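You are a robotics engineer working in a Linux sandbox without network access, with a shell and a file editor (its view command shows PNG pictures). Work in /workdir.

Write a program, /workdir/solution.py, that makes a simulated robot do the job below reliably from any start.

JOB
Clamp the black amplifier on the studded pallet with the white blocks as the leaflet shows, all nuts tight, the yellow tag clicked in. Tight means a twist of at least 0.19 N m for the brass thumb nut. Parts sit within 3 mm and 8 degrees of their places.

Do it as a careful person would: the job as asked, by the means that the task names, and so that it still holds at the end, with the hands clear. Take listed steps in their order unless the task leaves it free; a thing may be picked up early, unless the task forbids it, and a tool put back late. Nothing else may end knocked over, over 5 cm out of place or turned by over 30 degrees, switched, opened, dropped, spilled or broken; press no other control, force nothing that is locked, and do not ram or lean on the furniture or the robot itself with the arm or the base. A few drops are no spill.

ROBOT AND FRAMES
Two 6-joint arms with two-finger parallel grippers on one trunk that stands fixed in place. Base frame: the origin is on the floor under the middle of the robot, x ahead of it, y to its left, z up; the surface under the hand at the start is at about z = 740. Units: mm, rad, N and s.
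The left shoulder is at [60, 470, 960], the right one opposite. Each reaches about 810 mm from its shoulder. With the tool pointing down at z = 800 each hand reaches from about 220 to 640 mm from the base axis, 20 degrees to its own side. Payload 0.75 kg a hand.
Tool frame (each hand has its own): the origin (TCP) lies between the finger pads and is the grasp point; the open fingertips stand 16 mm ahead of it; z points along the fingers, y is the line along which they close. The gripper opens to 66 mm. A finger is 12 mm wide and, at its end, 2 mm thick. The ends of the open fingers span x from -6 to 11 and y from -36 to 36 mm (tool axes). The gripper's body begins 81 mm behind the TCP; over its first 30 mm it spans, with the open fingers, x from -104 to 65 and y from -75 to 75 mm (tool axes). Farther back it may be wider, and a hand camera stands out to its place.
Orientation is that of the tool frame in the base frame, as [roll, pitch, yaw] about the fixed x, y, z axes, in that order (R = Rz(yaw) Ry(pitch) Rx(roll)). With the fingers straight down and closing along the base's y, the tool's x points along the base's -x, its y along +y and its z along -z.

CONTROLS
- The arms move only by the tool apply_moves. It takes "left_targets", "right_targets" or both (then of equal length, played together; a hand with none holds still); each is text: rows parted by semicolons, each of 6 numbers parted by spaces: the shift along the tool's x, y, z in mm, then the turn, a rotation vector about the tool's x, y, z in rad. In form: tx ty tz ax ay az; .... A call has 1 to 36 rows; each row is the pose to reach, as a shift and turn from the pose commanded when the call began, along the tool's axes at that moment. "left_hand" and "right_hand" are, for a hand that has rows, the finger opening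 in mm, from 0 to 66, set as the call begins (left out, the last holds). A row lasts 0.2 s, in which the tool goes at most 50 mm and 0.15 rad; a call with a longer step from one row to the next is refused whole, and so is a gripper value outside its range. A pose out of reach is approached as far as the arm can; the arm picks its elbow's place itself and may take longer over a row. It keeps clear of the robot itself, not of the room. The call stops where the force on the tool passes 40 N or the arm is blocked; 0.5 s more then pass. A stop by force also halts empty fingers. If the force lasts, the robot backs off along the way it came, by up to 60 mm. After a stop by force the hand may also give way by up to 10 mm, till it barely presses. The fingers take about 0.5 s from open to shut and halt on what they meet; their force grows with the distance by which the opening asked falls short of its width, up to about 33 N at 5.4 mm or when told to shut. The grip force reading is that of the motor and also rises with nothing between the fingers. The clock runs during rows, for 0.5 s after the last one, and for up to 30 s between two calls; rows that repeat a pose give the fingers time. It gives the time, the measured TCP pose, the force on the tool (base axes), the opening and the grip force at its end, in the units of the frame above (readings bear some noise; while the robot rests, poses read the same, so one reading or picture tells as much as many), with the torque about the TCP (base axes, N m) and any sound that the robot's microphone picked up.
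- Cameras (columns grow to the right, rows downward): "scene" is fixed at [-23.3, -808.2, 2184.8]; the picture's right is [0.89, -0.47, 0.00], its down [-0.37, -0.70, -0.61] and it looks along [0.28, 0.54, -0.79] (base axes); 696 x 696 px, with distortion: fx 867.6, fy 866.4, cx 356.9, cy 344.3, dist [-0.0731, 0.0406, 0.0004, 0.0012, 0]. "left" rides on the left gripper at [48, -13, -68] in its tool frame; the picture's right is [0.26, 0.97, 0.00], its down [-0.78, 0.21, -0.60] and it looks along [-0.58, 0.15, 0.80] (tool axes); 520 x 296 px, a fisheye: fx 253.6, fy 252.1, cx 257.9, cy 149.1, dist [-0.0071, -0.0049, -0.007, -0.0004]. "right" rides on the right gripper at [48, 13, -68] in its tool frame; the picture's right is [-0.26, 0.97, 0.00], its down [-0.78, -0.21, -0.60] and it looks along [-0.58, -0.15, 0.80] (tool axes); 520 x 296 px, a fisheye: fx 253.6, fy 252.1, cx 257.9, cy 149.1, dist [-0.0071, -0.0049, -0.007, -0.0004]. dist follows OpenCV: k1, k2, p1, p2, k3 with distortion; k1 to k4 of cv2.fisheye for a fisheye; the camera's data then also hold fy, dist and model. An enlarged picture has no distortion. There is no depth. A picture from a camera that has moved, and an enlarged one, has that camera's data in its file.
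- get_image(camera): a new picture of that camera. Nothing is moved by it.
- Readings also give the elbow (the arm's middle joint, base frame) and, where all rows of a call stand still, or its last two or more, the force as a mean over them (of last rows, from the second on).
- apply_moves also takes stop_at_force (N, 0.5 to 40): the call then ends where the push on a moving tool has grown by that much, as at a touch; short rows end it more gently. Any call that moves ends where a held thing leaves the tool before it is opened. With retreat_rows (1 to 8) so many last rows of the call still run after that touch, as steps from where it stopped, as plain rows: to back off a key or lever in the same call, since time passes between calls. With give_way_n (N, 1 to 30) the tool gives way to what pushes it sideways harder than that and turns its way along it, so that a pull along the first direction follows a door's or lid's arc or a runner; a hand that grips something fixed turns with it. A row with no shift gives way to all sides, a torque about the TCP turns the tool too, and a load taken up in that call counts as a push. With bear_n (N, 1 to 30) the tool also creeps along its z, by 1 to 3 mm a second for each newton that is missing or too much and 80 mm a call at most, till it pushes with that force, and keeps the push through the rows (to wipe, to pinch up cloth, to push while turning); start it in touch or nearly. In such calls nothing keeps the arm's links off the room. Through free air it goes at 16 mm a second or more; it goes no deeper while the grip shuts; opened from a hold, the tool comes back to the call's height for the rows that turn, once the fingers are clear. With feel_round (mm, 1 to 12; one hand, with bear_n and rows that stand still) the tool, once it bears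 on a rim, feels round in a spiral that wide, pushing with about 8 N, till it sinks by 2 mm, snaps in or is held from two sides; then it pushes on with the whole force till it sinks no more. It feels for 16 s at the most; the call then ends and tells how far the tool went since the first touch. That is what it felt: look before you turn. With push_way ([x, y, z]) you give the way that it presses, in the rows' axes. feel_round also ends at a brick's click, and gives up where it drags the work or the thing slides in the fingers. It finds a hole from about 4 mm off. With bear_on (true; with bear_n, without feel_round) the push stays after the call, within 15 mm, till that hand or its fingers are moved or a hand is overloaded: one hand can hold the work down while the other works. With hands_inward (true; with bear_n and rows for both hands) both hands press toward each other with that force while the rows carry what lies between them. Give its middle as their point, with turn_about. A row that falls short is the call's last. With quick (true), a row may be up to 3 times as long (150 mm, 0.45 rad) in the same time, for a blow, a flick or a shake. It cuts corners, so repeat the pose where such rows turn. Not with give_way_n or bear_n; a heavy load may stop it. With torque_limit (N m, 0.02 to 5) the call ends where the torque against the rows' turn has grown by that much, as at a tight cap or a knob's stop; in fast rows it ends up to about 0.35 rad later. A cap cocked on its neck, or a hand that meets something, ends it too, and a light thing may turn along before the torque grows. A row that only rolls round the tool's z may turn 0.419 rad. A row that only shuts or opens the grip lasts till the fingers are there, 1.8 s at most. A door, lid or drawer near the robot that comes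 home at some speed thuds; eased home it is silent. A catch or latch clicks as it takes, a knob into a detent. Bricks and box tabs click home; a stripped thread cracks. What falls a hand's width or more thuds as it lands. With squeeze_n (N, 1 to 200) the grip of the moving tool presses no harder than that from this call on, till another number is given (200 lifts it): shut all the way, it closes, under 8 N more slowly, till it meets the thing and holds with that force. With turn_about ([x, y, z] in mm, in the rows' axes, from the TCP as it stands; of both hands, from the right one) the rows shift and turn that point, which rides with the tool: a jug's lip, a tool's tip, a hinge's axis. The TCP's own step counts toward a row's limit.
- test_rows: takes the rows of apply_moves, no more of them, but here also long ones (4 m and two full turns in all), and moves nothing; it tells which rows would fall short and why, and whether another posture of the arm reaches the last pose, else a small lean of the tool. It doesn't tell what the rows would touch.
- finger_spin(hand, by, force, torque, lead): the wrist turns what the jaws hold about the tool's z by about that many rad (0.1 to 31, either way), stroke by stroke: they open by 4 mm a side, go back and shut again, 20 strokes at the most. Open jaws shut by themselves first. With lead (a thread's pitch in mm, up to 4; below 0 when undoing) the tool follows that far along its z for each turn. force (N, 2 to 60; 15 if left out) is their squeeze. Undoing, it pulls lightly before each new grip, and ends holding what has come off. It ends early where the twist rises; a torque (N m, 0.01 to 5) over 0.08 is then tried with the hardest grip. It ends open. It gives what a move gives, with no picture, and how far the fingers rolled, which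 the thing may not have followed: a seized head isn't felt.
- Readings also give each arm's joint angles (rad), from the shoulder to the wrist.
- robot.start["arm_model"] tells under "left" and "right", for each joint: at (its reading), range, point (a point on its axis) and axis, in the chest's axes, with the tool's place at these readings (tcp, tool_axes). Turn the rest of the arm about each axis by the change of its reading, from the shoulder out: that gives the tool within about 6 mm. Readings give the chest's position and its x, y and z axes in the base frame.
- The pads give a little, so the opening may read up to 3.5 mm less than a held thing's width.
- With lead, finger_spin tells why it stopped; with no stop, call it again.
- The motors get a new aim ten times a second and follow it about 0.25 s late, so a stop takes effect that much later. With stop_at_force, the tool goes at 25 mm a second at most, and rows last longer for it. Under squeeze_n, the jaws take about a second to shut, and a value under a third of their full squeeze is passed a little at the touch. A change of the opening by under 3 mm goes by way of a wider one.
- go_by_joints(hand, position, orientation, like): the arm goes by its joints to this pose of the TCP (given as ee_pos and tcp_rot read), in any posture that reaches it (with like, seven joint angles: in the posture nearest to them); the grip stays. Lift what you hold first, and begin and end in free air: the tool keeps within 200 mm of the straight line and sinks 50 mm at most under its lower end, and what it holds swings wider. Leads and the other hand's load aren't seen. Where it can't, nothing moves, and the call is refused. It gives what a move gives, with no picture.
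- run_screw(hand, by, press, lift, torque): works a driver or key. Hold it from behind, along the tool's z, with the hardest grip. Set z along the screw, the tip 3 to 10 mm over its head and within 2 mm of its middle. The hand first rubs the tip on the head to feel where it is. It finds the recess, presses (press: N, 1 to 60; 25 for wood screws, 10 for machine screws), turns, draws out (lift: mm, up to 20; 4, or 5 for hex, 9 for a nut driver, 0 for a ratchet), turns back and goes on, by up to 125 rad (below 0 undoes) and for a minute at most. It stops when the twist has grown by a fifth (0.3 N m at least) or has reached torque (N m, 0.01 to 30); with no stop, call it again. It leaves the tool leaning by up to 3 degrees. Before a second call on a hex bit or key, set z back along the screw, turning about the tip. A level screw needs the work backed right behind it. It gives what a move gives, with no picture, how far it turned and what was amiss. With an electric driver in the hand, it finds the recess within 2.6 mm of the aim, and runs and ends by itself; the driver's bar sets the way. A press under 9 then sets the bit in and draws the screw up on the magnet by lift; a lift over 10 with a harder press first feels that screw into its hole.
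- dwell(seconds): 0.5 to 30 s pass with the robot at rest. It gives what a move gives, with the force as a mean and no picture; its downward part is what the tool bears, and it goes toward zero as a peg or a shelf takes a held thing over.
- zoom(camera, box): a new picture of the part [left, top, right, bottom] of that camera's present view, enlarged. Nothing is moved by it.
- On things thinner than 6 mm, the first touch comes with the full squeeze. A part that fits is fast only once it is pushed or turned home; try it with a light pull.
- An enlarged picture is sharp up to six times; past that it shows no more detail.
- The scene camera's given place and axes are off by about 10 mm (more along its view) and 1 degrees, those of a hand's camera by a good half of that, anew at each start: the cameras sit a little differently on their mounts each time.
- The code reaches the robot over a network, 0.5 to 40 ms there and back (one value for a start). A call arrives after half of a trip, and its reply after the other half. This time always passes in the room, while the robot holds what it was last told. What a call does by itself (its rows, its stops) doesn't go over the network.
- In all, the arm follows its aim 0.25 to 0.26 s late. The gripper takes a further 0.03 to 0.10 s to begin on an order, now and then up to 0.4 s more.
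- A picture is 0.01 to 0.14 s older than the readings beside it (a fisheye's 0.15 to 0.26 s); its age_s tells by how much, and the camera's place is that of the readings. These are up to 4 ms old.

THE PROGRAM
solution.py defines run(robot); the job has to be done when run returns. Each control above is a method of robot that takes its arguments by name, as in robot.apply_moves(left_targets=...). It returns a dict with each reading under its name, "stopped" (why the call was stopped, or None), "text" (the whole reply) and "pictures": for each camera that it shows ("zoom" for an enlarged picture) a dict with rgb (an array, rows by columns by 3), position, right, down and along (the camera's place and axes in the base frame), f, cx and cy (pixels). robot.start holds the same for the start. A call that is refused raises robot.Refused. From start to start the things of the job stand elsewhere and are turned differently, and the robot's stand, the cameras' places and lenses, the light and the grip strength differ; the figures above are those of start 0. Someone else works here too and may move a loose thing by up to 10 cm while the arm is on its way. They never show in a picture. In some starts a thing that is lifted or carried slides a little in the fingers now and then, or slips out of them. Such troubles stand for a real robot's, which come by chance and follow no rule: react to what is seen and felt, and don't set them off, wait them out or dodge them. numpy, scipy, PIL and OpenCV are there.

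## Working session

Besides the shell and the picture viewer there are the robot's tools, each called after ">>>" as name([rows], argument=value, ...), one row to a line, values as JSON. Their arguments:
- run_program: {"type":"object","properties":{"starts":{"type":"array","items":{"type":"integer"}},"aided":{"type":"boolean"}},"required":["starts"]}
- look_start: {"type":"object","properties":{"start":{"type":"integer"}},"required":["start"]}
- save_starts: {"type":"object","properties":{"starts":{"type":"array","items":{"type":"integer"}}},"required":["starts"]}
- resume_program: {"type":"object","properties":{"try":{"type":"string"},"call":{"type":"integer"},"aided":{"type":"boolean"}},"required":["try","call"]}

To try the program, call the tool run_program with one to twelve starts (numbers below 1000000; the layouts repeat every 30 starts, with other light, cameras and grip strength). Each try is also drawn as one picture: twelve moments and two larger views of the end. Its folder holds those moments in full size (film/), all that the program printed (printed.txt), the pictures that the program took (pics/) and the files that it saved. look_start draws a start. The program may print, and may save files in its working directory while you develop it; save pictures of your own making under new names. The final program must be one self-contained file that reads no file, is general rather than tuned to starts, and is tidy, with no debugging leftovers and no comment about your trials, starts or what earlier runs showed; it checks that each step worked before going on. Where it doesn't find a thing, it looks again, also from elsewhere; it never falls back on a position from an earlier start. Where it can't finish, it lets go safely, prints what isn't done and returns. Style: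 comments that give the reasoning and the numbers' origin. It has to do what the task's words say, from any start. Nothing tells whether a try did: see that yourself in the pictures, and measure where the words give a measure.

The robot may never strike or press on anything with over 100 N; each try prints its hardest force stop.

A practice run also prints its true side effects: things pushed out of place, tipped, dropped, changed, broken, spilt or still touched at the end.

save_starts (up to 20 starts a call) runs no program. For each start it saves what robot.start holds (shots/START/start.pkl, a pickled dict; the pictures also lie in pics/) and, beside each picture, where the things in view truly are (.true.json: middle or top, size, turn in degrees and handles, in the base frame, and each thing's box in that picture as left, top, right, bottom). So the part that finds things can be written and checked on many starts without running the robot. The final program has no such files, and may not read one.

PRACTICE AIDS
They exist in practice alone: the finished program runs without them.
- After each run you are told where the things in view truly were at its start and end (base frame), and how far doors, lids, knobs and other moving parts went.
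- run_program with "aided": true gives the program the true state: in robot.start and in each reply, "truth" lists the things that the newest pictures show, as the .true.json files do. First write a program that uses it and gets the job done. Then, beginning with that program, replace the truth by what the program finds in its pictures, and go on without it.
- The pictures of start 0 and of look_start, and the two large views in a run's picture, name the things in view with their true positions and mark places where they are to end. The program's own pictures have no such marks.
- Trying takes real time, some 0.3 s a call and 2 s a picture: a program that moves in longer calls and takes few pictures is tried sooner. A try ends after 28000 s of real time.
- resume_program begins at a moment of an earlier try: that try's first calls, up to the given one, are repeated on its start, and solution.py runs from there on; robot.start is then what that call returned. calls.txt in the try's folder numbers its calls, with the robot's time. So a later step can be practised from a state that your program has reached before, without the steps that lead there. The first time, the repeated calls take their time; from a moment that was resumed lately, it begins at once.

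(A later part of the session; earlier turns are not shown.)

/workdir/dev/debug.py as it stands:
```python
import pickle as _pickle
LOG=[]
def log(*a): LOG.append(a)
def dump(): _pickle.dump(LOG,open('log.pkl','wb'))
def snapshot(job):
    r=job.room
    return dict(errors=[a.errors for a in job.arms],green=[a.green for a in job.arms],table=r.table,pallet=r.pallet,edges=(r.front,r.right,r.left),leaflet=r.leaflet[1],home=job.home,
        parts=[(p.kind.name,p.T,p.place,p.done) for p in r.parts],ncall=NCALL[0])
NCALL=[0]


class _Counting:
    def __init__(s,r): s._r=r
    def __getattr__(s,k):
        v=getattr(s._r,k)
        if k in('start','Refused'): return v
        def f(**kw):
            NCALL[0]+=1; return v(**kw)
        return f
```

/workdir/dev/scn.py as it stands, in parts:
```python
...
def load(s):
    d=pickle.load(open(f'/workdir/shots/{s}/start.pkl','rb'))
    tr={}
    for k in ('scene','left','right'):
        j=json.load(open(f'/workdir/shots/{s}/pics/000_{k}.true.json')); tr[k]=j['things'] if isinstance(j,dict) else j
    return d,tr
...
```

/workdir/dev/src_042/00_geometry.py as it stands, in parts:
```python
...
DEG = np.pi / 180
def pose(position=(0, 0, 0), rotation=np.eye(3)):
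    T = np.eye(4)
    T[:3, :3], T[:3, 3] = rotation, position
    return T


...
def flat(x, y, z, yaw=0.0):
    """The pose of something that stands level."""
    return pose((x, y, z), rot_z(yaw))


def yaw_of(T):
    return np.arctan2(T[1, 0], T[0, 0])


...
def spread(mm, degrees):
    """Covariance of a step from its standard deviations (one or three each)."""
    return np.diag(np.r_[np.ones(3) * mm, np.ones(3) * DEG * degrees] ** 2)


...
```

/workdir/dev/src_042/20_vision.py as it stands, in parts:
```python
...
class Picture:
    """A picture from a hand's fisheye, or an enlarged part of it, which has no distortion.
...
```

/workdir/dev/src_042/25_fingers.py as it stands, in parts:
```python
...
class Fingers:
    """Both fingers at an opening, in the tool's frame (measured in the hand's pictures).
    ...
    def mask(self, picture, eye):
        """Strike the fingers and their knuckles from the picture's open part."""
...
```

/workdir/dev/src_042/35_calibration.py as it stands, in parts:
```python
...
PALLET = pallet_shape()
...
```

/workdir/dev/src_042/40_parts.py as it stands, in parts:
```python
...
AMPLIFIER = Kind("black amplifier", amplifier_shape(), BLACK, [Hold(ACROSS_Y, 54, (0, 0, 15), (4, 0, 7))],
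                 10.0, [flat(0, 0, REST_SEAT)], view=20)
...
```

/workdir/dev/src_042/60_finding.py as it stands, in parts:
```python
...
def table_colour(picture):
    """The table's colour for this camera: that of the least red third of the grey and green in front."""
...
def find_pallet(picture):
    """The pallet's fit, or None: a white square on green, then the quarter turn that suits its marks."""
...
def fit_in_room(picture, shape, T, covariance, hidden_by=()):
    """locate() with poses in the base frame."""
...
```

>>> run_program(starts=[258,259,260,261,262,263,264,265,266,267,268,269])

```text
start 258: the program ran to its end; ended at 1547 s after 830 calls; force stops 0; side effects: none; picture: runs/044_start258/film.png
truly, at the start (base frame, mm): studded pallet middle [368.0, 83.0, 762.0], turned -89.0 degrees; blue rest middle [397.0, 336.0, 749.0], turned 164.0 degrees; blue rest middle [287.0, 362.0, 749.0], turned 7.0 degrees; black amplifier middle [529.0, 382.0, 754.0], turned 156.0 degrees; white clamp block middle [601.0, -108.0, 749.0], turned -5.0 degrees; white clamp block middle [547.0, -248.0, 749.0], turned -143.0 degrees; white clamp block middle [389.0, -108.0, 749.0], turned -94.0 degrees; white clamp block middle [313.0, -170.0, 749.0], turned 124.0 degrees; brass thumb nut middle [480.0, -146.0, 754.0], turned -54.0 degrees; brass thumb nut middle [365.0, -231.0, 754.0], turned -94.0 degrees; brass thumb nut middle [537.0, -171.0, 754.0], turned 146.0 degrees; brass thumb nut middle [621.0, -185.0, 754.0], turned -40.0 degrees; yellow code tag middle [549.0, 203.0, 748.0], turned 88.0 degrees; fuse tray middle [581.0, -690.0, 1058.0], turned -90.0 degrees; box of nitrile gloves middle [621.0, -470.0, 1064.0], turned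 -90.0 degrees; green circuit board middle [601.0, -929.0, 1078.0], turned 90.0 degrees
truly, at the end (base frame, mm): studded pallet middle [367.0, 88.0, 762.0], turned -90.0 degrees; blue rest middle [367.0, 26.0, 761.0], turned -90.0 degrees; blue rest middle [366.0, 163.0, 761.0], turned 90.0 degrees; black amplifier middle [366.0, 95.0, 775.0], turned -90.0 degrees; white clamp block middle [410.0, 136.0, 761.0], turned 90.0 degrees; white clamp block middle [411.0, 52.0, 761.0], turned 90.0 degrees; white clamp block middle [323.0, 53.0, 761.0], turned -90.0 degrees; white clamp block middle [323.0, 136.0, 761.0], turned -90.0 degrees; brass thumb nut middle [317.0, 52.0, 784.0], turned -39.0 degrees; brass thumb nut middle [416.0, 137.0, 784.0], turned -70.0 degrees; brass thumb nut middle [416.0, 53.0, 784.0], turned 157.0 degrees; brass thumb nut middle [317.0, 136.0, 784.0], turned 25.0 degrees; yellow code tag middle [289.0, -14.0, 760.0], turned 72.0 degrees; box of nitrile gloves middle [621.0, -470.0, 1064.0], turned -90.0 degrees
Trouble: the blue rest lies too badly in the fingers
Done.

start 259: the program ran to its end; ended at 1505 s after 807 calls; force stops 0; side effects: none; picture: runs/044_start259/film.png
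truly, at the start (base frame, mm): studded pallet middle [386.0, -52.0, 762.0], turned -93.0 degrees; blue rest middle [294.0, 177.0, 749.0], turned 101.0 degrees; blue rest middle [585.0, 12.0, 749.0], turned 49.0 degrees; black amplifier middle [478.0, 226.0, 754.0], turned 74.0 degrees; white clamp block middle [568.0, -290.0, 749.0], turned 126.0 degrees; white clamp block middle [381.0, -251.0, 749.0], turned -166.0 degrees; white clamp block middle [404.0, -364.0, 749.0], turned 97.0 degrees; white clamp block middle [511.0, -383.0, 749.0], turned 39.0 degrees; brass thumb nut middle [652.0, -309.0, 754.0], turned -64.0 degrees; brass thumb nut middle [477.0, -325.0, 754.0], turned -166.0 degrees; brass thumb nut middle [385.0, -306.0, 754.0], turned 55.0 degrees; brass thumb nut middle [578.0, -160.0, 754.0], turned -111.0 degrees; yellow code tag middle [598.0, -87.0, 748.0], turned 161.0 degrees; box of nitrile gloves middle [621.0, -620.0, 1064.0], turned -90.0 degrees
truly, at the end (base frame, mm): studded pallet middle [381.0, -59.0, 762.0], turned -94.0 degrees; blue rest middle [387.0, 16.0, 761.0], turned 86.0 degrees; blue rest middle [378.0, -120.0, 761.0], turned -94.0 degrees; black amplifier middle [383.0, -51.0, 775.0], turned -94.0 degrees; white clamp block middle [341.0, -7.0, 761.0], turned -93.0 degrees; brass thumb nut middle [336.0, -7.0, 784.0], turned -40.0 degrees; brass thumb nut middle [330.0, -91.0, 784.0], turned 61.0 degrees; yellow code tag middle [297.0, -155.0, 760.0], turned -23.0 degrees
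Trouble: a black amplifier isn't where it was
Done.

start 260: the program ran to its end; ended at 1382 s after 788 calls; force stops 0; side effects: none; picture: runs/044_start260/film.png
truly, at the start (base frame, mm): studded pallet middle [414.0, -3.0, 762.0], turned -86.0 degrees; blue rest middle [405.0, 239.0, 749.0], turned -112.0 degrees; blue rest middle [306.0, 249.0, 749.0], turned 27.0 degrees; black amplifier middle [572.0, 313.0, 754.0], turned -61.0 degrees; white clamp block middle [416.0, -209.0, 749.0], turned 153.0 degrees; white clamp block middle [484.0, -307.0, 749.0], turned 32.0 degrees; white clamp block middle [594.0, -205.0, 749.0], turned 23.0 degrees; white clamp block middle [363.0, -288.0, 749.0], turned 35.0 degrees; brass thumb nut middle [479.0, -238.0, 754.0], turned -36.0 degrees; brass thumb nut middle [307.0, -270.0, 754.0], turned -156.0 degrees; brass thumb nut middle [614.0, -131.0, 754.0], turned -42.0 degrees; brass thumb nut middle [621.0, -332.0, 754.0], turned 17.0 degrees; yellow code tag middle [357.0, 342.0, 748.0], turned -56.0 degrees
truly, at the end (base frame, mm): studded pallet middle [388.0, -18.0, 762.0], turned -90.0 degrees; blue rest middle [387.0, -80.0, 761.0], turned -90.0 degrees; blue rest middle [389.0, 57.0, 761.0], turned 90.0 degrees; black amplifier middle [388.0, -11.0, 775.0], turned -90.0 degrees; white clamp block middle [431.0, -54.0, 761.0], turned 90.0 degrees; white clamp block middle [345.0, 31.0, 761.0], turned -91.0 degrees; white clamp block middle [432.0, 30.0, 761.0], turned 90.0 degrees; white clamp block middle [344.0, -53.0, 761.0], turned -90.0 degrees; brass thumb nut middle [339.0, 31.0, 784.0], turned -27.0 degrees; brass thumb nut middle [338.0, -53.0, 784.0], turned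 -163.0 degrees; brass thumb nut middle [437.0, 30.0, 784.0], turned -48.0 degrees; brass thumb nut middle [437.0, -54.0, 784.0], turned -65.0 degrees; yellow code tag middle [309.0, -119.0, 760.0], turned -41.0 degrees
Done.

start 261: the program ran to its end; ended at 1561 s after 870 calls; force stops 0; side effects: none; picture: runs/044_start261/film.png
truly, at the start (base frame, mm): studded pallet middle [397.0, 93.0, 762.0], turned -90.0 degrees; blue rest middle [376.0, 419.0, 749.0], turned -157.0 degrees; blue rest middle [318.0, 306.0, 749.0], turned -160.0 degrees; black amplifier middle [516.0, 337.0, 754.0], turned 171.0 degrees; white clamp block middle [341.0, -140.0, 749.0], turned -35.0 degrees; white clamp block middle [575.0, -193.0, 749.0], turned -47.0 degrees; white clamp block middle [440.0, -237.0, 749.0], turned 82.0 degrees; white clamp block middle [497.0, -139.0, 749.0], turned 116.0 degrees; brass thumb nut middle [495.0, -223.0, 754.0], turned -101.0 degrees; brass thumb nut middle [595.0, 51.0, 754.0], turned 29.0 degrees; brass thumb nut middle [603.0, -91.0, 754.0], turned -179.0 degrees; brass thumb nut middle [267.0, -200.0, 754.0], turned 158.0 degrees; yellow code tag middle [405.0, 274.0, 748.0], turned 75.0 degrees
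truly, at the end (base frame, mm): studded pallet middle [389.0, 100.0, 762.0], turned -92.0 degrees; blue rest middle [392.0, 175.0, 761.0], turned 88.0 degrees; blue rest middle [388.0, 39.0, 761.0], turned -92.0 degrees; black amplifier middle [390.0, 106.0, 775.0], turned -92.0 degrees; white clamp block middle [345.0, 66.0, 761.0], turned -91.0 degrees; white clamp block middle [347.0, 150.0, 761.0], turned -92.0 degrees; white clamp block middle [432.0, 63.0, 761.0], turned 88.0 degrees; white clamp block middle [435.0, 147.0, 761.0], turned 88.0 degrees; brass thumb nut middle [342.0, 150.0, 784.0], turned -153.0 degrees; brass thumb nut middle [440.0, 147.0, 784.0], turned 5.0 degrees; brass thumb nut middle [438.0, 63.0, 784.0], turned -173.0 degrees; brass thumb nut middle [339.0, 66.0, 784.0], turned 63.0 degrees; yellow code tag middle [308.0, 1.0, 760.0], turned 40.0 degrees; box of nitrile gloves middle [621.0, -470.0, 1064.0], turned -90.0 degrees
Trouble: a white block isn't where it was
Done.

start 262: the program ran to its end; ended at 1693 s after 987 calls; force stops 0; side effects: none; picture: runs/044_start262/film.png
truly, at the start (base frame, mm): studded pallet middle [488.0, 32.0, 762.0], turned -178.0 degrees; blue rest middle [324.0, 368.0, 749.0], turned 127.0 degrees; blue rest middle [370.0, 279.0, 749.0], turned -38.0 degrees; black amplifier middle [533.0, 269.0, 754.0], turned -152.0 degrees; white clamp block middle [297.0, -150.0, 749.0], turned -76.0 degrees; white clamp block middle [332.0, -213.0, 749.0], turned -42.0 degrees; white clamp block middle [431.0, -184.0, 749.0], turned -90.0 degrees; white clamp block middle [304.0, -44.0, 749.0], turned -86.0 degrees; brass thumb nut middle [439.0, -243.0, 754.0], turned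 -98.0 degrees; brass thumb nut middle [572.0, -149.0, 754.0], turned -107.0 degrees; brass thumb nut middle [364.0, -270.0, 754.0], turned -2.0 degrees; brass thumb nut middle [489.0, -210.0, 754.0], turned -21.0 degrees; yellow code tag middle [679.0, 272.0, 748.0], turned 136.0 degrees
truly, at the end (base frame, mm): studded pallet middle [466.0, 15.0, 762.0], turned 161.0 degrees; blue rest middle [537.0, -10.0, 761.0], turned -20.0 degrees; blue rest middle [408.0, 35.0, 761.0], turned 160.0 degrees; black amplifier middle [473.0, 12.0, 775.0], turned 160.0 degrees; white clamp block middle [418.0, -15.0, 761.0], turned -19.0 degrees; white clamp block middle [497.0, -42.0, 761.0], turned -19.0 degrees; white clamp block middle [526.0, 41.0, 761.0], turned 161.0 degrees; white clamp block middle [447.0, 68.0, 761.0], turned 161.0 degrees; brass thumb nut middle [416.0, -20.0, 784.0], turned -106.0 degrees; brass thumb nut middle [528.0, 45.0, 784.0], turned -112.0 degrees; brass thumb nut middle [448.0, 73.0, 784.0], turned 35.0 degrees; brass thumb nut middle [496.0, -48.0, 784.0], turned -43.0 degrees; yellow code tag middle [395.0, 121.0, 760.0], turned -76.0 degrees
Trouble: a blue rest isn't where it was
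Trouble: the left fingers closed to 0.1 mm instead of 23.5
Trouble: the left fingers closed to 0.0 mm instead of 23.5
Done.

start 263: the program ran to its end; ended at 1500 s after 853 calls; force stops 0; side effects: none; picture: runs/044_start263/film.png
truly, at the start (base frame, mm): studded pallet middle [435.0, -53.0, 762.0], turned -89.0 degrees; blue rest middle [372.0, 235.0, 749.0], turned -30.0 degrees; blue rest middle [579.0, 155.0, 749.0], turned -155.0 degrees; black amplifier middle [477.0, 223.0, 754.0], turned 99.0 degrees; white clamp block middle [474.0, -285.0, 749.0], turned -128.0 degrees; white clamp block middle [401.0, -315.0, 749.0], turned -120.0 degrees; white clamp block middle [648.0, -264.0, 749.0], turned 123.0 degrees; white clamp block middle [679.0, -351.0, 749.0], turned -119.0 degrees; brass thumb nut middle [456.0, -363.0, 754.0], turned 135.0 degrees; brass thumb nut middle [557.0, -332.0, 754.0], turned -26.0 degrees; brass thumb nut middle [623.0, 30.0, 754.0], turned 66.0 degrees; brass thumb nut middle [645.0, -196.0, 754.0], turned -68.0 degrees; yellow code tag middle [333.0, 157.0, 748.0], turned -84.0 degrees
truly, at the end (base frame, mm): studded pallet middle [412.0, -37.0, 762.0], turned -86.0 degrees; blue rest middle [408.0, 38.0, 761.0], turned 93.0 degrees; blue rest middle [416.0, -98.0, 761.0], turned -87.0 degrees; black amplifier middle [412.0, -31.0, 775.0], turned -87.0 degrees; white clamp block middle [458.0, -69.0, 761.0], turned 92.0 degrees; white clamp block middle [371.0, -75.0, 761.0], turned -87.0 degrees; white clamp block middle [453.0, 15.0, 761.0], turned 93.0 degrees; white clamp block middle [366.0, 9.0, 761.0], turned -87.0 degrees; brass thumb nut middle [360.0, 9.0, 784.0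], turned 117.0 degrees; brass thumb nut middle [366.0, -75.0, 784.0], turned 5.0 degrees; brass thumb nut middle [458.0, 15.0, 784.0], turned 124.0 degrees; brass thumb nut middle [464.0, -69.0, 784.0], turned -84.0 degrees; yellow code tag middle [341.0, -143.0, 760.0], turned 71.0 degrees
Done.

start 264: the program ran to its end; ended at 1482 s after 820 calls; force stops 0; side effects: none; picture: runs/044_start264/film.png
truly, at the start (base frame, mm): studded pallet middle [398.0, 23.0, 762.0], turned -90.0 degrees; blue rest middle [280.0, 226.0, 749.0], turned 5.0 degrees; blue rest middle [588.0, 283.0, 749.0], turned -23.0 degrees; black amplifier middle [434.0, 284.0, 754.0], turned 74.0 degrees; white clamp block middle [422.0, -185.0, 749.0], turned -97.0 degrees; white clamp block middle [271.0, -301.0, 749.0], turned -136.0 degrees; white clamp block middle [632.0, -312.0, 749.0], turned -118.0 degrees; white clamp block middle [585.0, -199.0, 749.0], turned 133.0 degrees; brass thumb nut middle [437.0, -248.0, 754.0], turned 104.0 degrees; brass thumb nut middle [490.0, -234.0, 754.0], turned -110.0 degrees; brass thumb nut middle [497.0, -291.0, 754.0], turned -117.0 degrees; brass thumb nut middle [390.0, -317.0, 754.0], turned 1.0 degrees; yellow code tag middle [619.0, -55.0, 748.0], turned -112.0 degrees; box of nitrile gloves middle [621.0, -570.0, 1064.0], turned -90.0 degrees
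truly, at the end (base frame, mm): studded pallet middle [373.0, 5.0, 762.0], turned -94.0 degrees; blue rest middle [369.0, -57.0, 761.0], turned -94.0 degrees; blue rest middle [379.0, 80.0, 761.0], turned 86.0 degrees; black amplifier middle [375.0, 12.0, 775.0], turned -94.0 degrees; white clamp block middle [415.0, -34.0, 761.0], turned 87.0 degrees; white clamp block middle [421.0, 50.0, 761.0], turned 86.0 degrees; white clamp block middle [334.0, 57.0, 761.0], turned -95.0 degrees; white clamp block middle [328.0, -27.0, 761.0], turned -94.0 degrees; brass thumb nut middle [328.0, 57.0, 784.0], turned 111.0 degrees; brass thumb nut middle [322.0, -27.0, 784.0], turned -101.0 degrees; brass thumb nut middle [420.0, -34.0, 784.0], turned -110.0 degrees; brass thumb nut middle [426.0, 50.0, 784.0], turned 37.0 degrees; yellow code tag middle [288.0, -91.0, 760.0], turned 156.0 degrees; box of nitrile gloves middle [621.0, -570.0, 1064.0], turned -90.0 degrees
Done.

start 265: the program ran to its end; ended at 1463 s after 820 calls; force stops 0; side effects: none; picture: runs/044_start265/film.png
truly, at the start (base frame, mm): studded pallet middle [403.0, -17.0, 762.0], turned -90.0 degrees; blue rest middle [410.0, 246.0, 749.0], turned -83.0 degrees; blue rest middle [305.0, 213.0, 749.0], turned 116.0 degrees; black amplifier middle [587.0, 211.0, 754.0], turned 15.0 degrees; white clamp block middle [452.0, -337.0, 749.0], turned -85.0 degrees; white clamp block middle [543.0, -371.0, 749.0], turned -176.0 degrees; white clamp block middle [473.0, -404.0, 749.0], turned -102.0 degrees; white clamp block middle [622.0, -183.0, 749.0], turned 59.0 degrees; brass thumb nut middle [644.0, -84.0, 754.0], turned 72.0 degrees; brass thumb nut middle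 [732.0, -367.0, 754.0], turned -5.0 degrees; brass thumb nut middle [366.0, -213.0, 754.0], turned -122.0 degrees; brass thumb nut middle [393.0, -390.0, 754.0], turned -51.0 degrees; yellow code tag middle [476.0, 304.0, 748.0], turned 5.0 degrees
truly, at the end (base frame, mm): studded pallet middle [380.0, -1.0, 762.0], turned -89.0 degrees; blue rest middle [382.0, -62.0, 761.0], turned -89.0 degrees; blue rest middle [379.0, 74.0, 761.0], turned 91.0 degrees; black amplifier middle [380.0, 7.0, 775.0], turned -89.0 degrees; white clamp block middle [337.0, -36.0, 761.0], turned -89.0 degrees; white clamp block middle [335.0, 48.0, 761.0], turned -89.0 degrees; white clamp block middle [423.0, 49.0, 761.0], turned 92.0 degrees; white clamp block middle [425.0, -35.0, 761.0], turned 91.0 degrees; brass thumb nut middle [429.0, 49.0, 784.0], turned 148.0 degrees; brass thumb nut middle [330.0, 47.0, 784.0], turned 55.0 degrees; brass thumb nut middle [332.0, -37.0, 784.0], turned -104.0 degrees; brass thumb nut middle [430.0, -35.0, 784.0], turned -36.0 degrees; yellow code tag middle [305.0, -103.0, 760.0], turned -61.0 degrees
Trouble: a white block isn't where it was
Done.

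start 266: the program ran to its end; ended at 1412 s after 766 calls; force stops 0; side effects: none; picture: runs/044_start266/film.png
truly, at the start (base frame, mm): studded pallet middle [366.0, -3.0, 762.0], turned -91.0 degrees; blue rest middle [301.0, 245.0, 749.0], turned 130.0 degrees; blue rest middle [313.0, 362.0, 749.0], turned -108.0 degrees; black amplifier middle [505.0, 215.0, 754.0], turned 1.0 degrees; white clamp block middle [441.0, -193.0, 749.0], turned -174.0 degrees; white clamp block middle [576.0, -184.0, 749.0], turned 126.0 degrees; white clamp block middle [565.0, -278.0, 749.0], turned 127.0 degrees; white clamp block middle [410.0, -273.0, 749.0], turned 135.0 degrees; brass thumb nut middle [581.0, -51.0, 754.0], turned -37.0 degrees; brass thumb nut middle [312.0, -276.0, 754.0], turned 10.0 degrees; brass thumb nut middle [578.0, 58.0, 754.0], turned -163.0 degrees; brass thumb nut middle [608.0, -347.0, 754.0], turned -30.0 degrees; yellow code tag middle [514.0, 307.0, 748.0], turned -129.0 degrees; leaflet middle [750.0, -81.0, 873.0], turned -85.0 degrees
truly, at the end (base frame, mm): studded pallet middle [353.0, -1.0, 762.0], turned -91.0 degrees; blue rest middle [354.0, 74.0, 761.0], turned 89.0 degrees; blue rest middle [352.0, -62.0, 761.0], turned -91.0 degrees; black amplifier middle [353.0, 6.0, 775.0], turned -91.0 degrees; white clamp block middle [310.0, 49.0, 761.0], turned -91.0 degrees; white clamp block middle [397.0, 47.0, 761.0], turned 88.0 degrees; white clamp block middle [309.0, -36.0, 761.0], turned -91.0 degrees; white clamp block middle [397.0, -37.0, 761.0], turned 89.0 degrees; brass thumb nut middle [403.0, 47.0, 784.0], turned -38.0 degrees; brass thumb nut middle [304.0, -36.0, 784.0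], turned 1.0 degrees; brass thumb nut middle [402.0, -37.0, 784.0], turned 167.0 degrees; brass thumb nut middle [305.0, 48.0, 784.0], turned -21.0 degrees; yellow code tag middle [274.0, -101.0, 760.0], turned 126.0 degrees; box of nitrile gloves middle [621.0, -570.0, 1064.0], turned -90.0 degrees
Done.

start 267: the program ran to its end; ended at 1382 s after 769 calls; force stops 0; side effects: none; picture: runs/044_start267/film.png
truly, at the start (base frame, mm): studded pallet middle [385.0, -97.0, 762.0], turned -89.0 degrees; blue rest middle [287.0, 208.0, 749.0], turned 34.0 degrees; blue rest middle [368.0, 194.0, 749.0], turned -17.0 degrees; black amplifier middle [463.0, 172.0, 754.0], turned -92.0 degrees; white clamp block middle [337.0, -295.0, 749.0], turned -62.0 degrees; white clamp block middle [322.0, -434.0, 749.0], turned 66.0 degrees; white clamp block middle [594.0, -189.0, 749.0], turned 179.0 degrees; white clamp block middle [587.0, -332.0, 749.0], turned -131.0 degrees; brass thumb nut middle [314.0, -365.0, 754.0], turned 165.0 degrees; brass thumb nut middle [517.0, -342.0, 754.0], turned -139.0 degrees; brass thumb nut middle [526.0, -280.0, 754.0], turned -14.0 degrees; brass thumb nut middle [590.0, -137.0, 754.0], turned 154.0 degrees; yellow code tag middle [599.0, 192.0, 748.0], turned 161.0 degrees
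truly, at the end (base frame, mm): studded pallet middle [370.0, -116.0, 762.0], turned -90.0 degrees; blue rest middle [369.0, -177.0, 761.0], turned -90.0 degrees; blue rest middle [370.0, -40.0, 761.0], turned 90.0 degrees; black amplifier middle [370.0, -108.0, 775.0], turned -91.0 degrees; white clamp block middle [325.0, -150.0, 761.0], turned -91.0 degrees; white clamp block middle [327.0, -67.0, 761.0], turned -91.0 degrees; white clamp block middle [413.0, -150.0, 761.0], turned 88.0 degrees; brass thumb nut middle [321.0, -66.0, 784.0], turned -175.0 degrees; brass thumb nut middle [320.0, -150.0, 784.0], turned 161.0 degrees; yellow code tag middle [291.0, -216.0, 760.0], turned -110.0 degrees
Done.

start 268: the program ran to its end; ended at 1476 s after 818 calls; force stops 0; side effects: none; picture: runs/044_start268/film.png
truly, at the start (base frame, mm): studded pallet middle [454.0, -6.0, 762.0], turned -102.0 degrees; blue rest middle [381.0, 310.0, 749.0], turned 39.0 degrees; blue rest middle [289.0, 224.0, 749.0], turned -52.0 degrees; black amplifier middle [511.0, 277.0, 754.0], turned -109.0 degrees; white clamp block middle [268.0, -223.0, 749.0], turned -58.0 degrees; white clamp block middle [526.0, -236.0, 749.0], turned -99.0 degrees; white clamp block middle [358.0, -227.0, 749.0], turned -49.0 degrees; white clamp block middle [453.0, -272.0, 749.0], turned 179.0 degrees; brass thumb nut middle [282.0, -293.0, 754.0], turned -15.0 degrees; brass thumb nut middle [452.0, -345.0, 754.0], turned -139.0 degrees; brass thumb nut middle [470.0, -218.0, 754.0], turned 102.0 degrees; brass thumb nut middle [291.0, -348.0, 754.0], turned -99.0 degrees; yellow code tag middle [367.0, 228.0, 748.0], turned 76.0 degrees
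truly, at the end (base frame, mm): studded pallet middle [435.0, 8.0, 762.0], turned -98.0 degrees; blue rest middle [446.0, 82.0, 761.0], turned 82.0 degrees; blue rest middle [427.0, -53.0, 761.0], turned -98.0 degrees; black amplifier middle [436.0, 15.0, 775.0], turned -98.0 degrees; white clamp block middle [485.0, 50.0, 761.0], turned 81.0 degrees; white clamp block middle [398.0, 62.0, 761.0], turned -98.0 degrees; white clamp block middle [387.0, -20.0, 761.0], turned -98.0 degrees; white clamp block middle [473.0, -33.0, 761.0], turned 82.0 degrees; brass thumb nut middle [393.0, 63.0, 784.0], turned -134.0 degrees; brass thumb nut middle [491.0, 50.0, 784.0], turned 75.0 degrees; brass thumb nut middle [479.0, -34.0, 784.0], turned 106.0 degrees; brass thumb nut middle [381.0, -20.0, 784.0], turned -98.0 degrees; yellow code tag middle [344.0, -81.0, 760.0], turned 95.0 degrees; box of nitrile gloves middle [621.0, -570.0, 1064.0], turned -90.0 degrees
Done.

start 269: the program ran to its end; ended at 1629 s after 859 calls; force stops 0; side effects: none; picture: runs/044_start269/film.png
truly, at the start (base frame, mm): studded pallet middle [382.0, 100.0, 762.0], turned -90.0 degrees; blue rest middle [315.0, 427.0, 749.0], turned 114.0 degrees; blue rest middle [298.0, 327.0, 749.0], turned -87.0 degrees; black amplifier middle [460.0, 375.0, 754.0], turned -90.0 degrees; white clamp block middle [287.0, -163.0, 749.0], turned -177.0 degrees; white clamp block middle [561.0, -86.0, 749.0], turned -130.0 degrees; white clamp block middle [564.0, -162.0, 749.0], turned -34.0 degrees; white clamp block middle [484.0, -224.0, 749.0], turned 0.0 degrees; brass thumb nut middle [425.0, -134.0, 754.0], turned -174.0 degrees; brass thumb nut middle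 [277.0, -218.0, 754.0], turned 99.0 degrees; brass thumb nut middle [493.0, -99.0, 754.0], turned 117.0 degrees; brass thumb nut middle [567.0, 86.0, 754.0], turned -148.0 degrees; yellow code tag middle [668.0, 332.0, 748.0], turned 135.0 degrees; leaflet middle [713.0, -16.0, 873.0], turned -91.0 degrees
truly, at the end (base frame, mm): studded pallet middle [374.0, 112.0, 762.0], turned -91.0 degrees; blue rest middle [375.0, 187.0, 761.0], turned 89.0 degrees; blue rest middle [373.0, 51.0, 761.0], turned -91.0 degrees; black amplifier middle [374.0, 119.0, 775.0], turned -91.0 degrees; white clamp block middle [331.0, 161.0, 761.0], turned -91.0 degrees; white clamp block middle [417.0, 76.0, 761.0], turned 89.0 degrees; white clamp block middle [330.0, 77.0, 761.0], turned -91.0 degrees; white clamp block middle [418.0, 159.0, 761.0], turned 89.0 degrees; brass thumb nut middle [324.0, 77.0, 784.0], turned -134.0 degrees; brass thumb nut middle [326.0, 161.0, 784.0], turned -55.0 degrees; brass thumb nut middle [423.0, 76.0, 784.0], turned 114.0 degrees; brass thumb nut middle [424.0, 160.0, 784.0], turned 178.0 degrees; yellow code tag middle [294.0, 12.0, 760.0], turned 88.0 degrees; box of nitrile gloves middle [621.0, -470.0, 1064.0], turned -90.0 degrees
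Done.
```

```bash
cd /workdir
python - <<'E'
import json,glob,numpy as np,cv2
ims=[]
for r,c in (('044_start259',(383,-51)),('044_start267',(370,-108))):
    fs=sorted(glob.glob(f'runs/{r}/pics/*_[lr]*.json'),key=lambda f:int(f.split('/')[-1].split('_')[0]))
    fs=[f for f in fs if json.load(open(f)).get('model')=='fisheye']
    print(r,[f.split('/')[-1] for f in fs[-12:]])
    for f in (fs[-1],fs[-2],fs[-3]): ims.append(cv2.imread(f[:-4]+'png'))
    ims+= [cv2.resize(cv2.imread(g)[100:-100],(520,296)) if 0 else None for g in []]
cv2.imwrite('dev/a.png',np.vstack([np.hstack(ims[i:i+3]) for i in (0,3)]))
fs=sorted(glob.glob('runs/044_start262/pics/*_[lrz]*.json'),key=lambda f:int(f.split('/')[-1].split('_')[0]))
for f in fs:
    d=json.load(open(f)); n=int(f.split('/')[-1].split('_')[0])
    if n>400: print(f.split('/')[-1][:-5],np.round(d['position']).astype(int).tolist(),end=' ')
E
```

```text
044_start259 ['778_right.json', '785_right.json', '792_right.json', '799_right.json', '808_right.json', '817_right.json', '828_right.json', '831_right.json', '838_right.json', '856_right.json', '858_right.json', '868_right.json']
044_start267 ['734_right.json', '741_right.json', '748_right.json', '757_right.json', '771_left.json', '775_left.json', '782_left.json', '790_left.json', '794_right.json', '798_right.json', '807_right.json', '827_right.json']
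411_left [424, 105, 881] 415_right [390, -250, 897] 417_right [391, -249, 868] 422_right [322, -90, 901] 430_right [319, -95, 924] 434_right [406, -52, 906] 443_right [408, -52, 879] 452_right [406, -52, 880] 461_right [407, -51, 879] 468_right [405, -51, 878] 478_right [406, -52, 876] 486_right [405, -55, 876] 496_right [405, -55, 873] 507_right [364, -109, 872] 520_right [442, -218, 899] 523_right [441, -217, 866] 530_right [397, -77, 899] 541_right [396, -83, 916] 546_right [489, -58, 904] 554_right [489, -59, 879] 564_right [490, -58, 880] 573_right [488, -56, 880] 581_right [488, -60, 877] 591_right [487, -58, 877] 598_right [488, -61, 875] 606_right [485, -62, 876] 614_right [442, -114, 873] 627_right [320, -288, 898] 629_right [319, -288, 868] 635_right [358, -11, 902] 645_right [358, -16, 922] 650_left [367, -14, 907] 660_left [366, -16, 880] 671_left [366, -18, 881] 678_left [366, -15, 879] 686_left [366, -16, 879] 693_left [364, -14, 876] 703_left [367, -15, 877] 713_left [367, -15, 876] 722_left [321, 72, 872] 735_right [495, -172, 885] 737_right [502, -168, 855] 746_right [386, -11, 884] 759_right [381, -20, 900] 764_left [455, -13, 907] 775_left [453, -12, 880] 783_left [455, -13, 880] 791_left [453, -11, 880] 799_left [451, -9, 880] 810_left [389, 67, 881] 821_left [417, 65, 898] 833_right [371, -12, 898] 845_right [352, 10, 896] 847_right [357, 7, 898] 860_right [345, 9, 892] 864_left [419, 68, 899] 886_left [460, -24, 887] 894_left [462, -21, 870] 902_left [463, -23, 882] 914_left [419, 68, 872] 927_left [690, 278, 900] 930_left [698, 274, 867] 939_left [275, 92, 871] 960_left [279, 80, 904] 962_left [328, -20, 892] 974_left [347, -13, 892] 976_left [344, -15, 890] 986_left [370, -3, 891] 988_left [365, -8, 892] 1000_left [379, 1, 886] 1002_left [364, 1,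 884] 1014_left [373, 8, 884] 1016_left [369, 6, 885] 1026_left [394, 19, 885] 1028_left [392, 18, 884] 1038_left [397, 27, 880] 1040_left [393, 22, 884] 1051_left [400, 31, 885] 
```

View /workdir/dev/a.png

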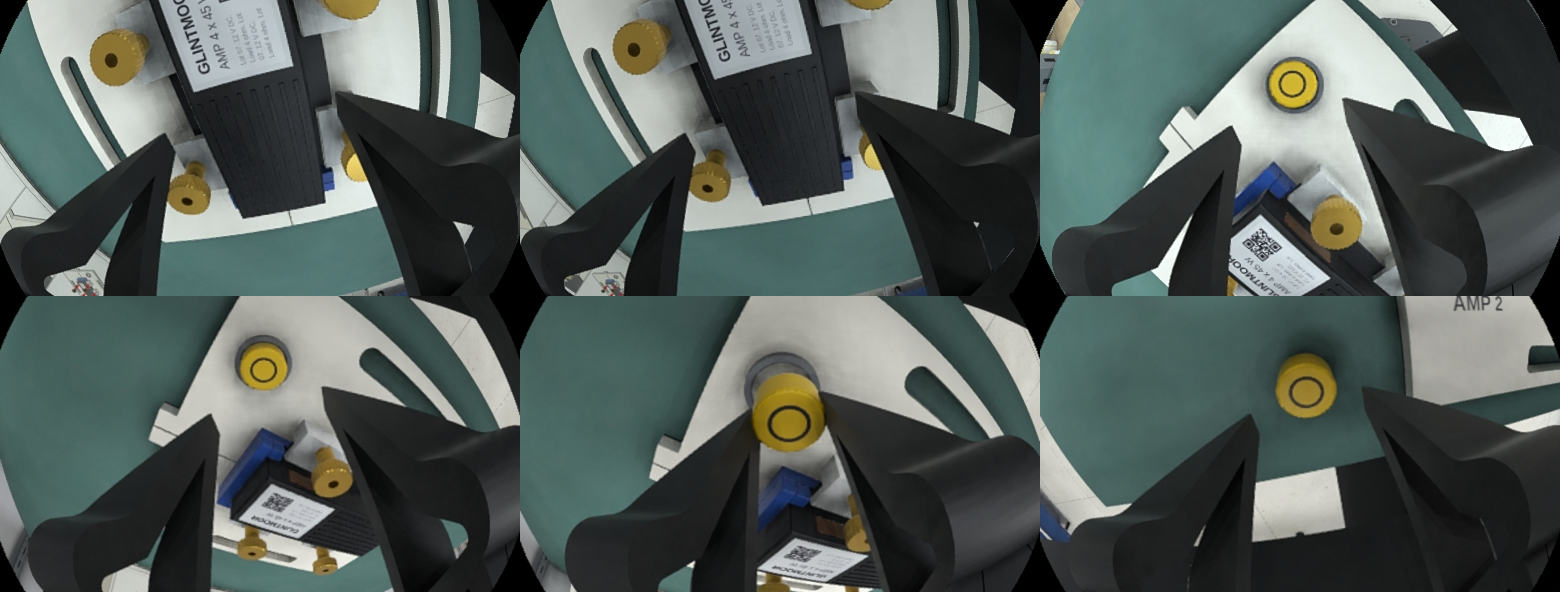

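```bash
cd /workdir; python - <<'E'
import cv2,numpy as np,glob
ims=[]
for n in (759,764,775,783,791,799,810,821,833,845,847,860,864,886,894,902,914,962):
    im=cv2.imread(glob.glob(f'runs/044_start262/pics/{n}_*.png')[0]); cv2.putText(im,str(n),(6,22),0,.8,(0,0,255),2); ims.append(im)
cv2.imwrite('dev/a.png',np.vstack([np.hstack(ims[i:i+3]) for i in range(0,18,3)]))
E
grep -n "get_image" runs/044_start262/calls.txt | wc -l; awk '$1>=690 && $1<=860 {printf "%s %s %s; ", $1,$2,substr($4,1,3)}' runs/044_start262/calls.txt
```

```text
159
690 1209.4 app; 691 1210.5 app; 692 1211.6 app; 693 1213.7 app; 694 1214.8 app; 695 1223.4 app; 696 1224.3 app; 697 1225.8 app; 698 1226.9 app; 699 1228.6 app; 700 1228.6 get; 701 1229.4 go_; 702 1234.8 app; 703 1242.5 app; 704 1243.8 app; 705 1243.8 get; 706 1245.7 app; 707 1246.8 app; 708 1247.9 app; 709 1249.0 app; 710 1250.5 app; 711 1253.8 app; 712 1254.7 app; 713 1256.8 app; 714 1260.5 app; 715 1260.5 get; 716 1261.5 app; 717 1262.6 app; 718 1264.5 app; 719 1268.8 app; 720 1269.8 app; 721 1271.3 app; 722 1275.0 app; 723 1275.0 get; 724 1276.0 app; 725 1277.1 app; 726 1278.6 app; 727 1284.5 app; 728 1285.4 app; 729 1287.7 app; 730 1291.5 app; 731 1291.5 get; 732 1292.4 app; 733 1293.5 app; 734 1295.1 app; 735 1301.0 app; 736 1301.9 app; 737 1303.2 app; 738 1306.9 app; 739 1306.9 get; 740 1307.9 app; 741 1309.0 app; 742 1310.1 app; 743 1311.2 app; 744 1312.7 app; 745 1314.2 app; 746 1315.2 app; 747 1316.7 app; 748 1317.4 go_; 749 1319.5 app; 750 1319.5 get; 751 1321.5 app; 752 1322.7 app; 753 1324.2 app; 754 1325.1 app; 755 1326.6 app; 756 1327.7 app; 757 1329.6 app; 758 1337.0 app; 759 1339.7 app; 760 1339.7 get; 761 1341.9 app; 762 1343.0 app; 763 1344.1 app; 764 1345.4 app; 765 1346.9 app; 766 1349.2 app; 767 1351.3 app; 768 1352.4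 app; 769 1354.3 app; 770 1360.1 app; 771 1365.4 app; 772 1365.4 get; 773 1366.8 app; 774 1368.5 app; 775 1369.6 app; 776 1370.7 app; 777 1371.8 app; 778 1373.3 app; 779 1376.6 app; 780 1377.5 app; 781 1379.1 app; 782 1380.2 app; 783 1381.9 app; 784 1381.9 get; 785 1384.3 app; 786 1384.3 get; 787 1385.7 app; 788 1387.4 app; 789 1388.5 app; 790 1389.6 app; 791 1390.7 app; 792 1392.2 app; 793 1394.7 app; 794 1395.7 app; 795 1397.2 app; 796 1398.3 app; 797 1400.0 app; 798 1400.0 get; 799 1405.6 app; 800 1413.3 app; 801 1416.0 app; 802 1416.0 get; 803 1418.0 app; 804 1419.1 app; 805 1420.2 app; 806 1421.3 app; 807 1422.8 app; 808 1423.5 app; 809 1424.3 app; 810 1425.0 app; 811 1425.7 app; 812 1426.4 app; 813 1427.1 app; 814 1427.8 app; 815 1428.5 app; 816 1429.2 app; 817 1430.1 app; 818 1430.8 app; 819 1431.5 app; 820 1432.4 app; 821 1434.4 app; 822 1436.1 app; 823 1439.2 app; 824 1439.2 get; 825 1440.4 app; 826 1441.5 app; 827 1443.0 app; 828 1448.9 app; 829 1449.8 app; 830 1451.7 app; 831 1455.4 app; 832 1455.5 get; 833 1456.6 app; 834 1457.7 app; 835 1459.2 app; 836 1465.5 app; 837 1466.5 app; 838 1468.0 app; 839 1471.7 app; 840 1471.7 get; 841 1472.7 app; 842 1473.8 app; 843 1474.9 app; 844 1476.0 app; 845 1477.5 app; 846 1482.4 app; 847 1483.3 app; 848 1484.8 app; 849 1485.6 go_; 850 1487.9 app; 851 1487.9 get; 852 1489.1 app; 853 1490.2 app; 854 1491.7 app; 855 1492.4 app; 856 1493.1 app; 857 1493.8 app; 858 1494.7 app; 859 1496.7 app; 860 1498.4 app; 
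```

View /workdir/dev/a.png

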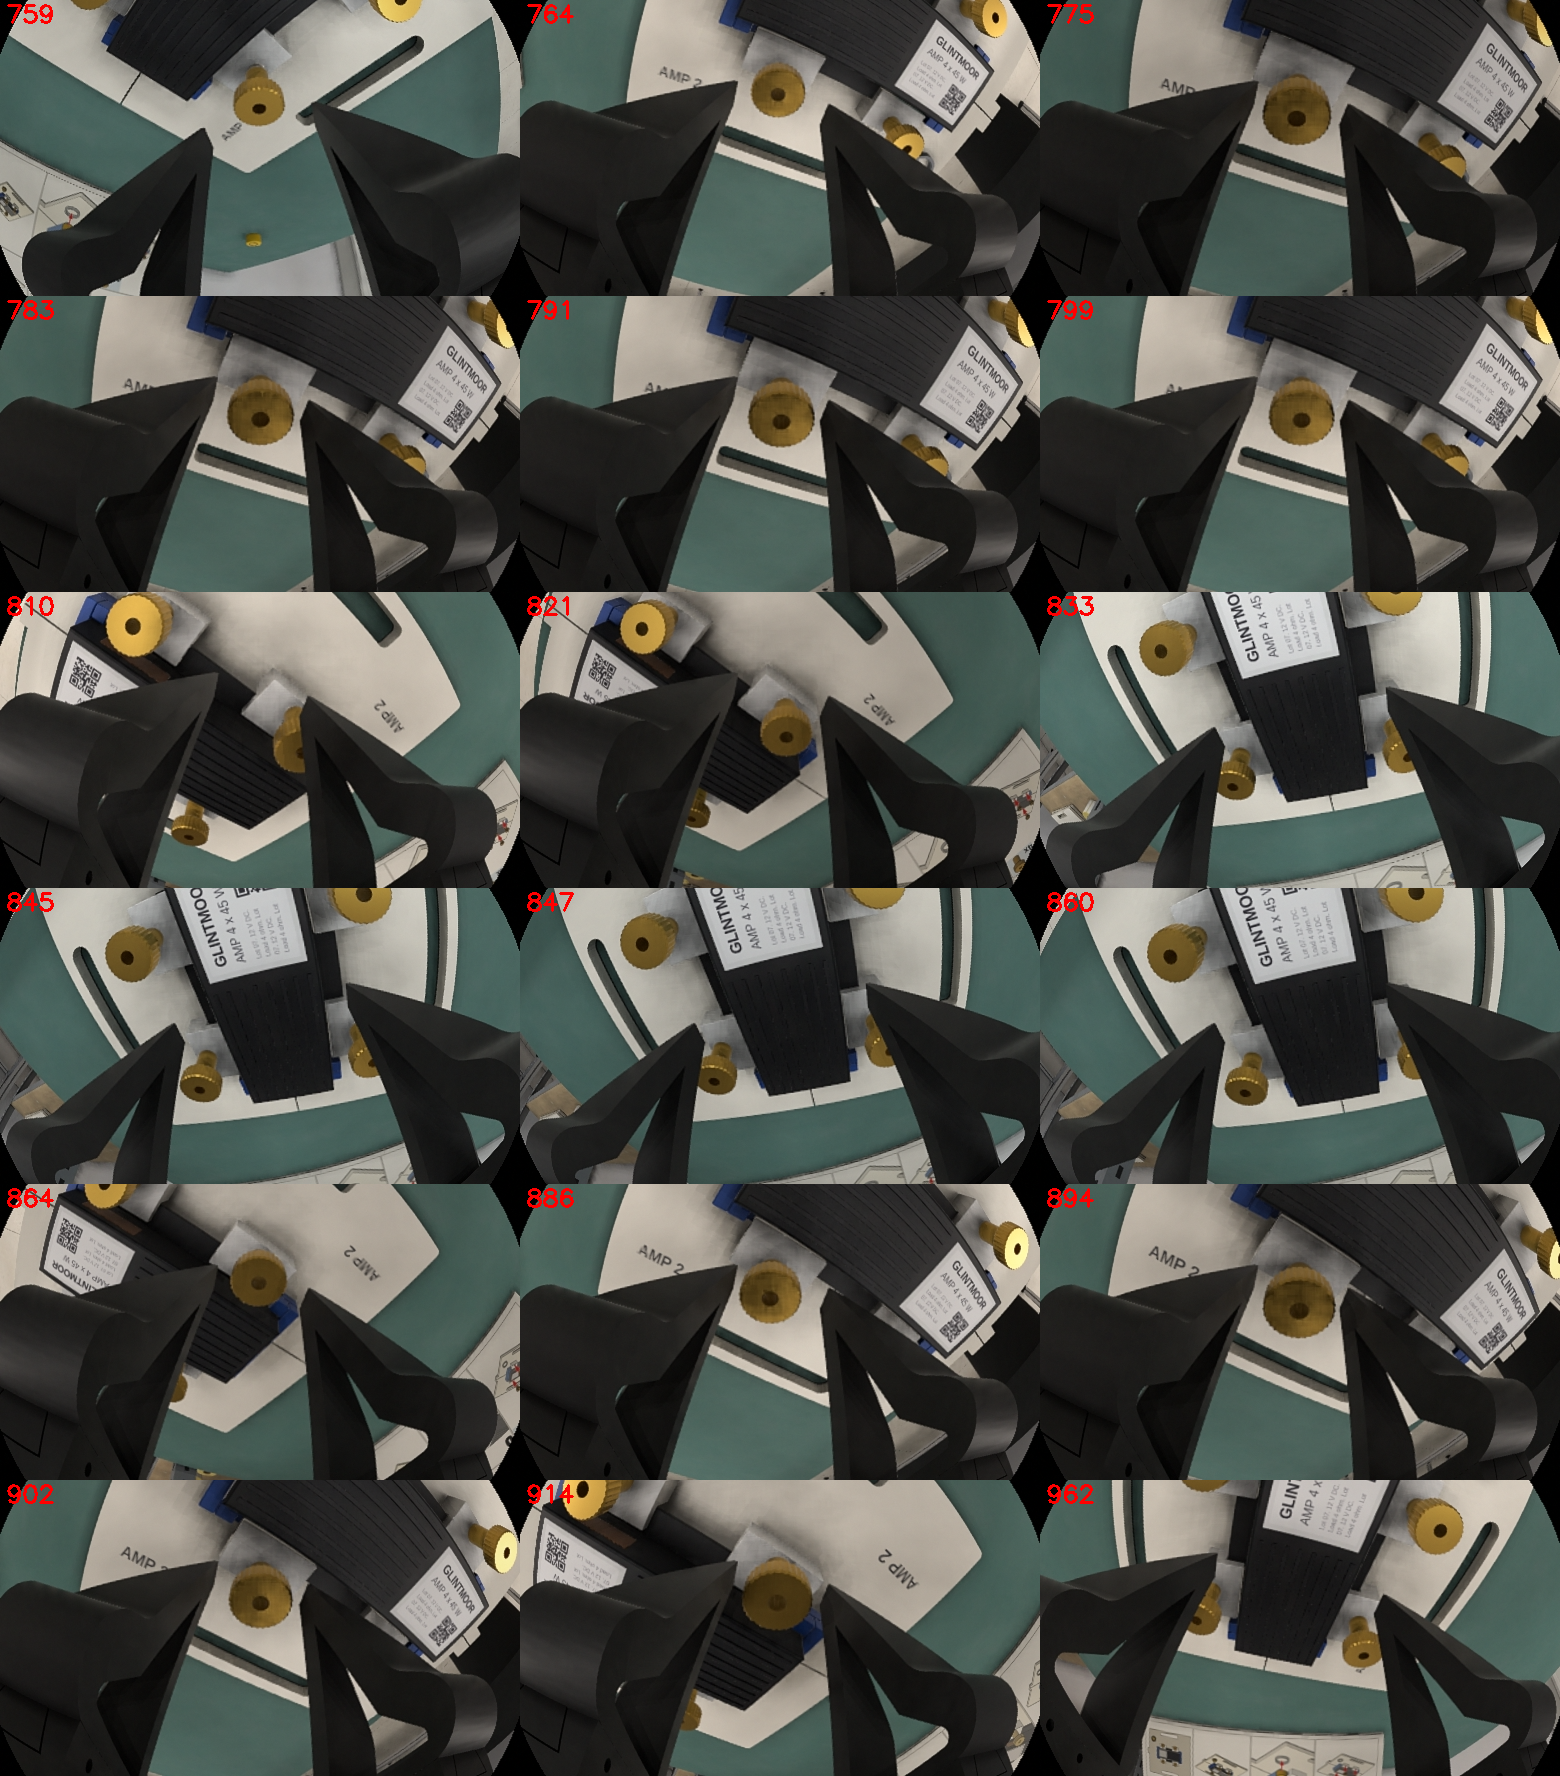

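```bash
cd /workdir/dev; cat > /tmp/d.py <<'E'
from lib import *
import sys
run=sys.argv[1]
fs=sorted(glob.glob(f'/workdir/runs/{run}/pics/*_[lr]*.json'),key=lambda f:int(f.split('/')[-1].split('_')[0]))
P=None; green={}; lastn=-99
for f in fs:
    d=json.load(open(f)); n=int(f.split('/')[-1].split('_')[0]); side=f.split('_')[-1][0]
    if d.get('model')!='fisheye' or n==0: continue
    d['rgb']=cv2.imread(f[:-4]+'png')[:,:,::-1].copy()
    T=pose(d['position'],np.array([d['right'],d['down'],d['along']]).T)
    p=Picture(d,T,green.get(side))
    if side not in green: p.green=green[side]=table_colour(p)
    if P is None:
        fit=find_pallet(p)
        if not fit: continue
        P=T@fit.T
    if norm(T[:2,3]-P[:2,3])>190 or n<int(sys.argv[2]): continue
    Fingers(40).mask(p,pose((47.55,-12.6*(1 if side=='l' else -1),-67.6),Rotation.from_euler("ZXZ",(-90-14.83*(1 if side=='l' else -1),36.64,180),degrees=True).as_matrix()))
    P0=flat(*P[:2,3],752,yaw_of(P)); best=None
    for k in range(4):
        fit=fit_in_room(p,PALLET,P0@flat(0,0,0,[0,.1,-.1,-.2][k]),spread((14,14,6),(3,3,5)),[(AMPLIFIER.shape,P0@AMPLIFIER.places[0])]*(n>200))
        if best is None or fit.share>best.share: best=fit
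        if best.share>0.66: break
    if best.share>0.55 and best.matched>30:
        P=best.T; print(f"{n}{side}({P[0,3]:.0f},{P[1,3]:.0f},{yaw_of(P)/DEG%360:.0f})",end=' ',flush=True)
E
PYTHONPATH=.:$PYTHONPATH timeout 500 python /tmp/d.py 044_start262 0
```

```text
36l(492,34,182) 39l(496,35,182) 41l(498,32,182) 45l(492,31,182) 48l(492,32,182) 51l(493,34,182) 55l(495,29,182) 58l(492,30,182) 70r(501,35,178) 73r(503,31,178) 75r(500,28,178) 79r(493,34,178) 81r(492,40,179) 84r(497,38,179) 88r(496,30,178) 90r(497,34,178) 152l(491,34,182) 165l(453,45,186) 187r(457,47,182) 199r(428,13,180) 202r(430,13,180) 214r(405,-6,178) 228l(399,-8,182) 240l(399,-7,182) 258l(403,-11,183) 267l(404,-10,182) 279l(397,-11,182) 292l(397,-11,182) 304r(406,-8,180) 316r(403,-7,178) 328r(404,-2,178) 336r(403,-1,178) 348l(401,-7,181) 362l(399,-8,182) 375r(407,-10,178) 391l(396,-10,182) 399l(401,-6,182) 411l(399,-8,182) 422r(405,-6,178) 430r(405,-5,178) 434r(401,-11,178) 443r(401,-12,178) 452r(400,-12,178) 461r(400,-12,178) 468r(399,-13,178) 478r(399,-13,178) 486r(399,-15,178) 496r(398,-15,178) 507r(399,-10,178) 530r(403,-4,178) 541r(403,-4,178) 546r(399,-9,178) 554r(398,-9,178) 564r(398,-9,178) 573r(398,-10,178) 581r(398,-10,178) 591r(397,-10,178) 598r(396,-11,177) 606r(395,-13,176) 614r(396,-8,176) 635r(388,-13,176) 645r(389,-13,176) 650l(396,-21,180) 660l(395,-21,180) 671l(396,-21,180) 678l(395,-20,180) 686l(395,-20,180) 693l(395,-20,180) 703l(395,-20,180) 713l(396,-20,180) 722l(392,-14,180) 735r(405,2,176) 746r(390,-7,176) 759r(390,-6,176) 764l(398,-18,181) 775l(391,-20,180) 783l(393,-19,180) 791l(392,-17,181) 799l(390,-16,182) 810l(403,-20,178) 821l(415,-33,174) 833r(420,-33,170) 845r(405,-14,168) 847r(406,-13,167) 860r(397,-13,166) 864l(392,-14,170) 886l(396,-19,171) 894l(395,-20,170) 902l(395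,-19,171) 914l(399,-1,167) 939l(389,-15,170) 960l(390,-14,170) 962l(390,-17,171) 974l(403,-14,169) 976l(403,-15,169) 986l(424,-8,167) 988l(425,-9,168) 1000l(436,-4,166) 1002l(437,-5,166) 1014l(441,-2,165) 1016l(442,-3,165) 1026l(464,8,162) 1028l(464,7,163) 1038l(467,11,162) 1040l(467,10,162) 1051l(469,12,161) 
```

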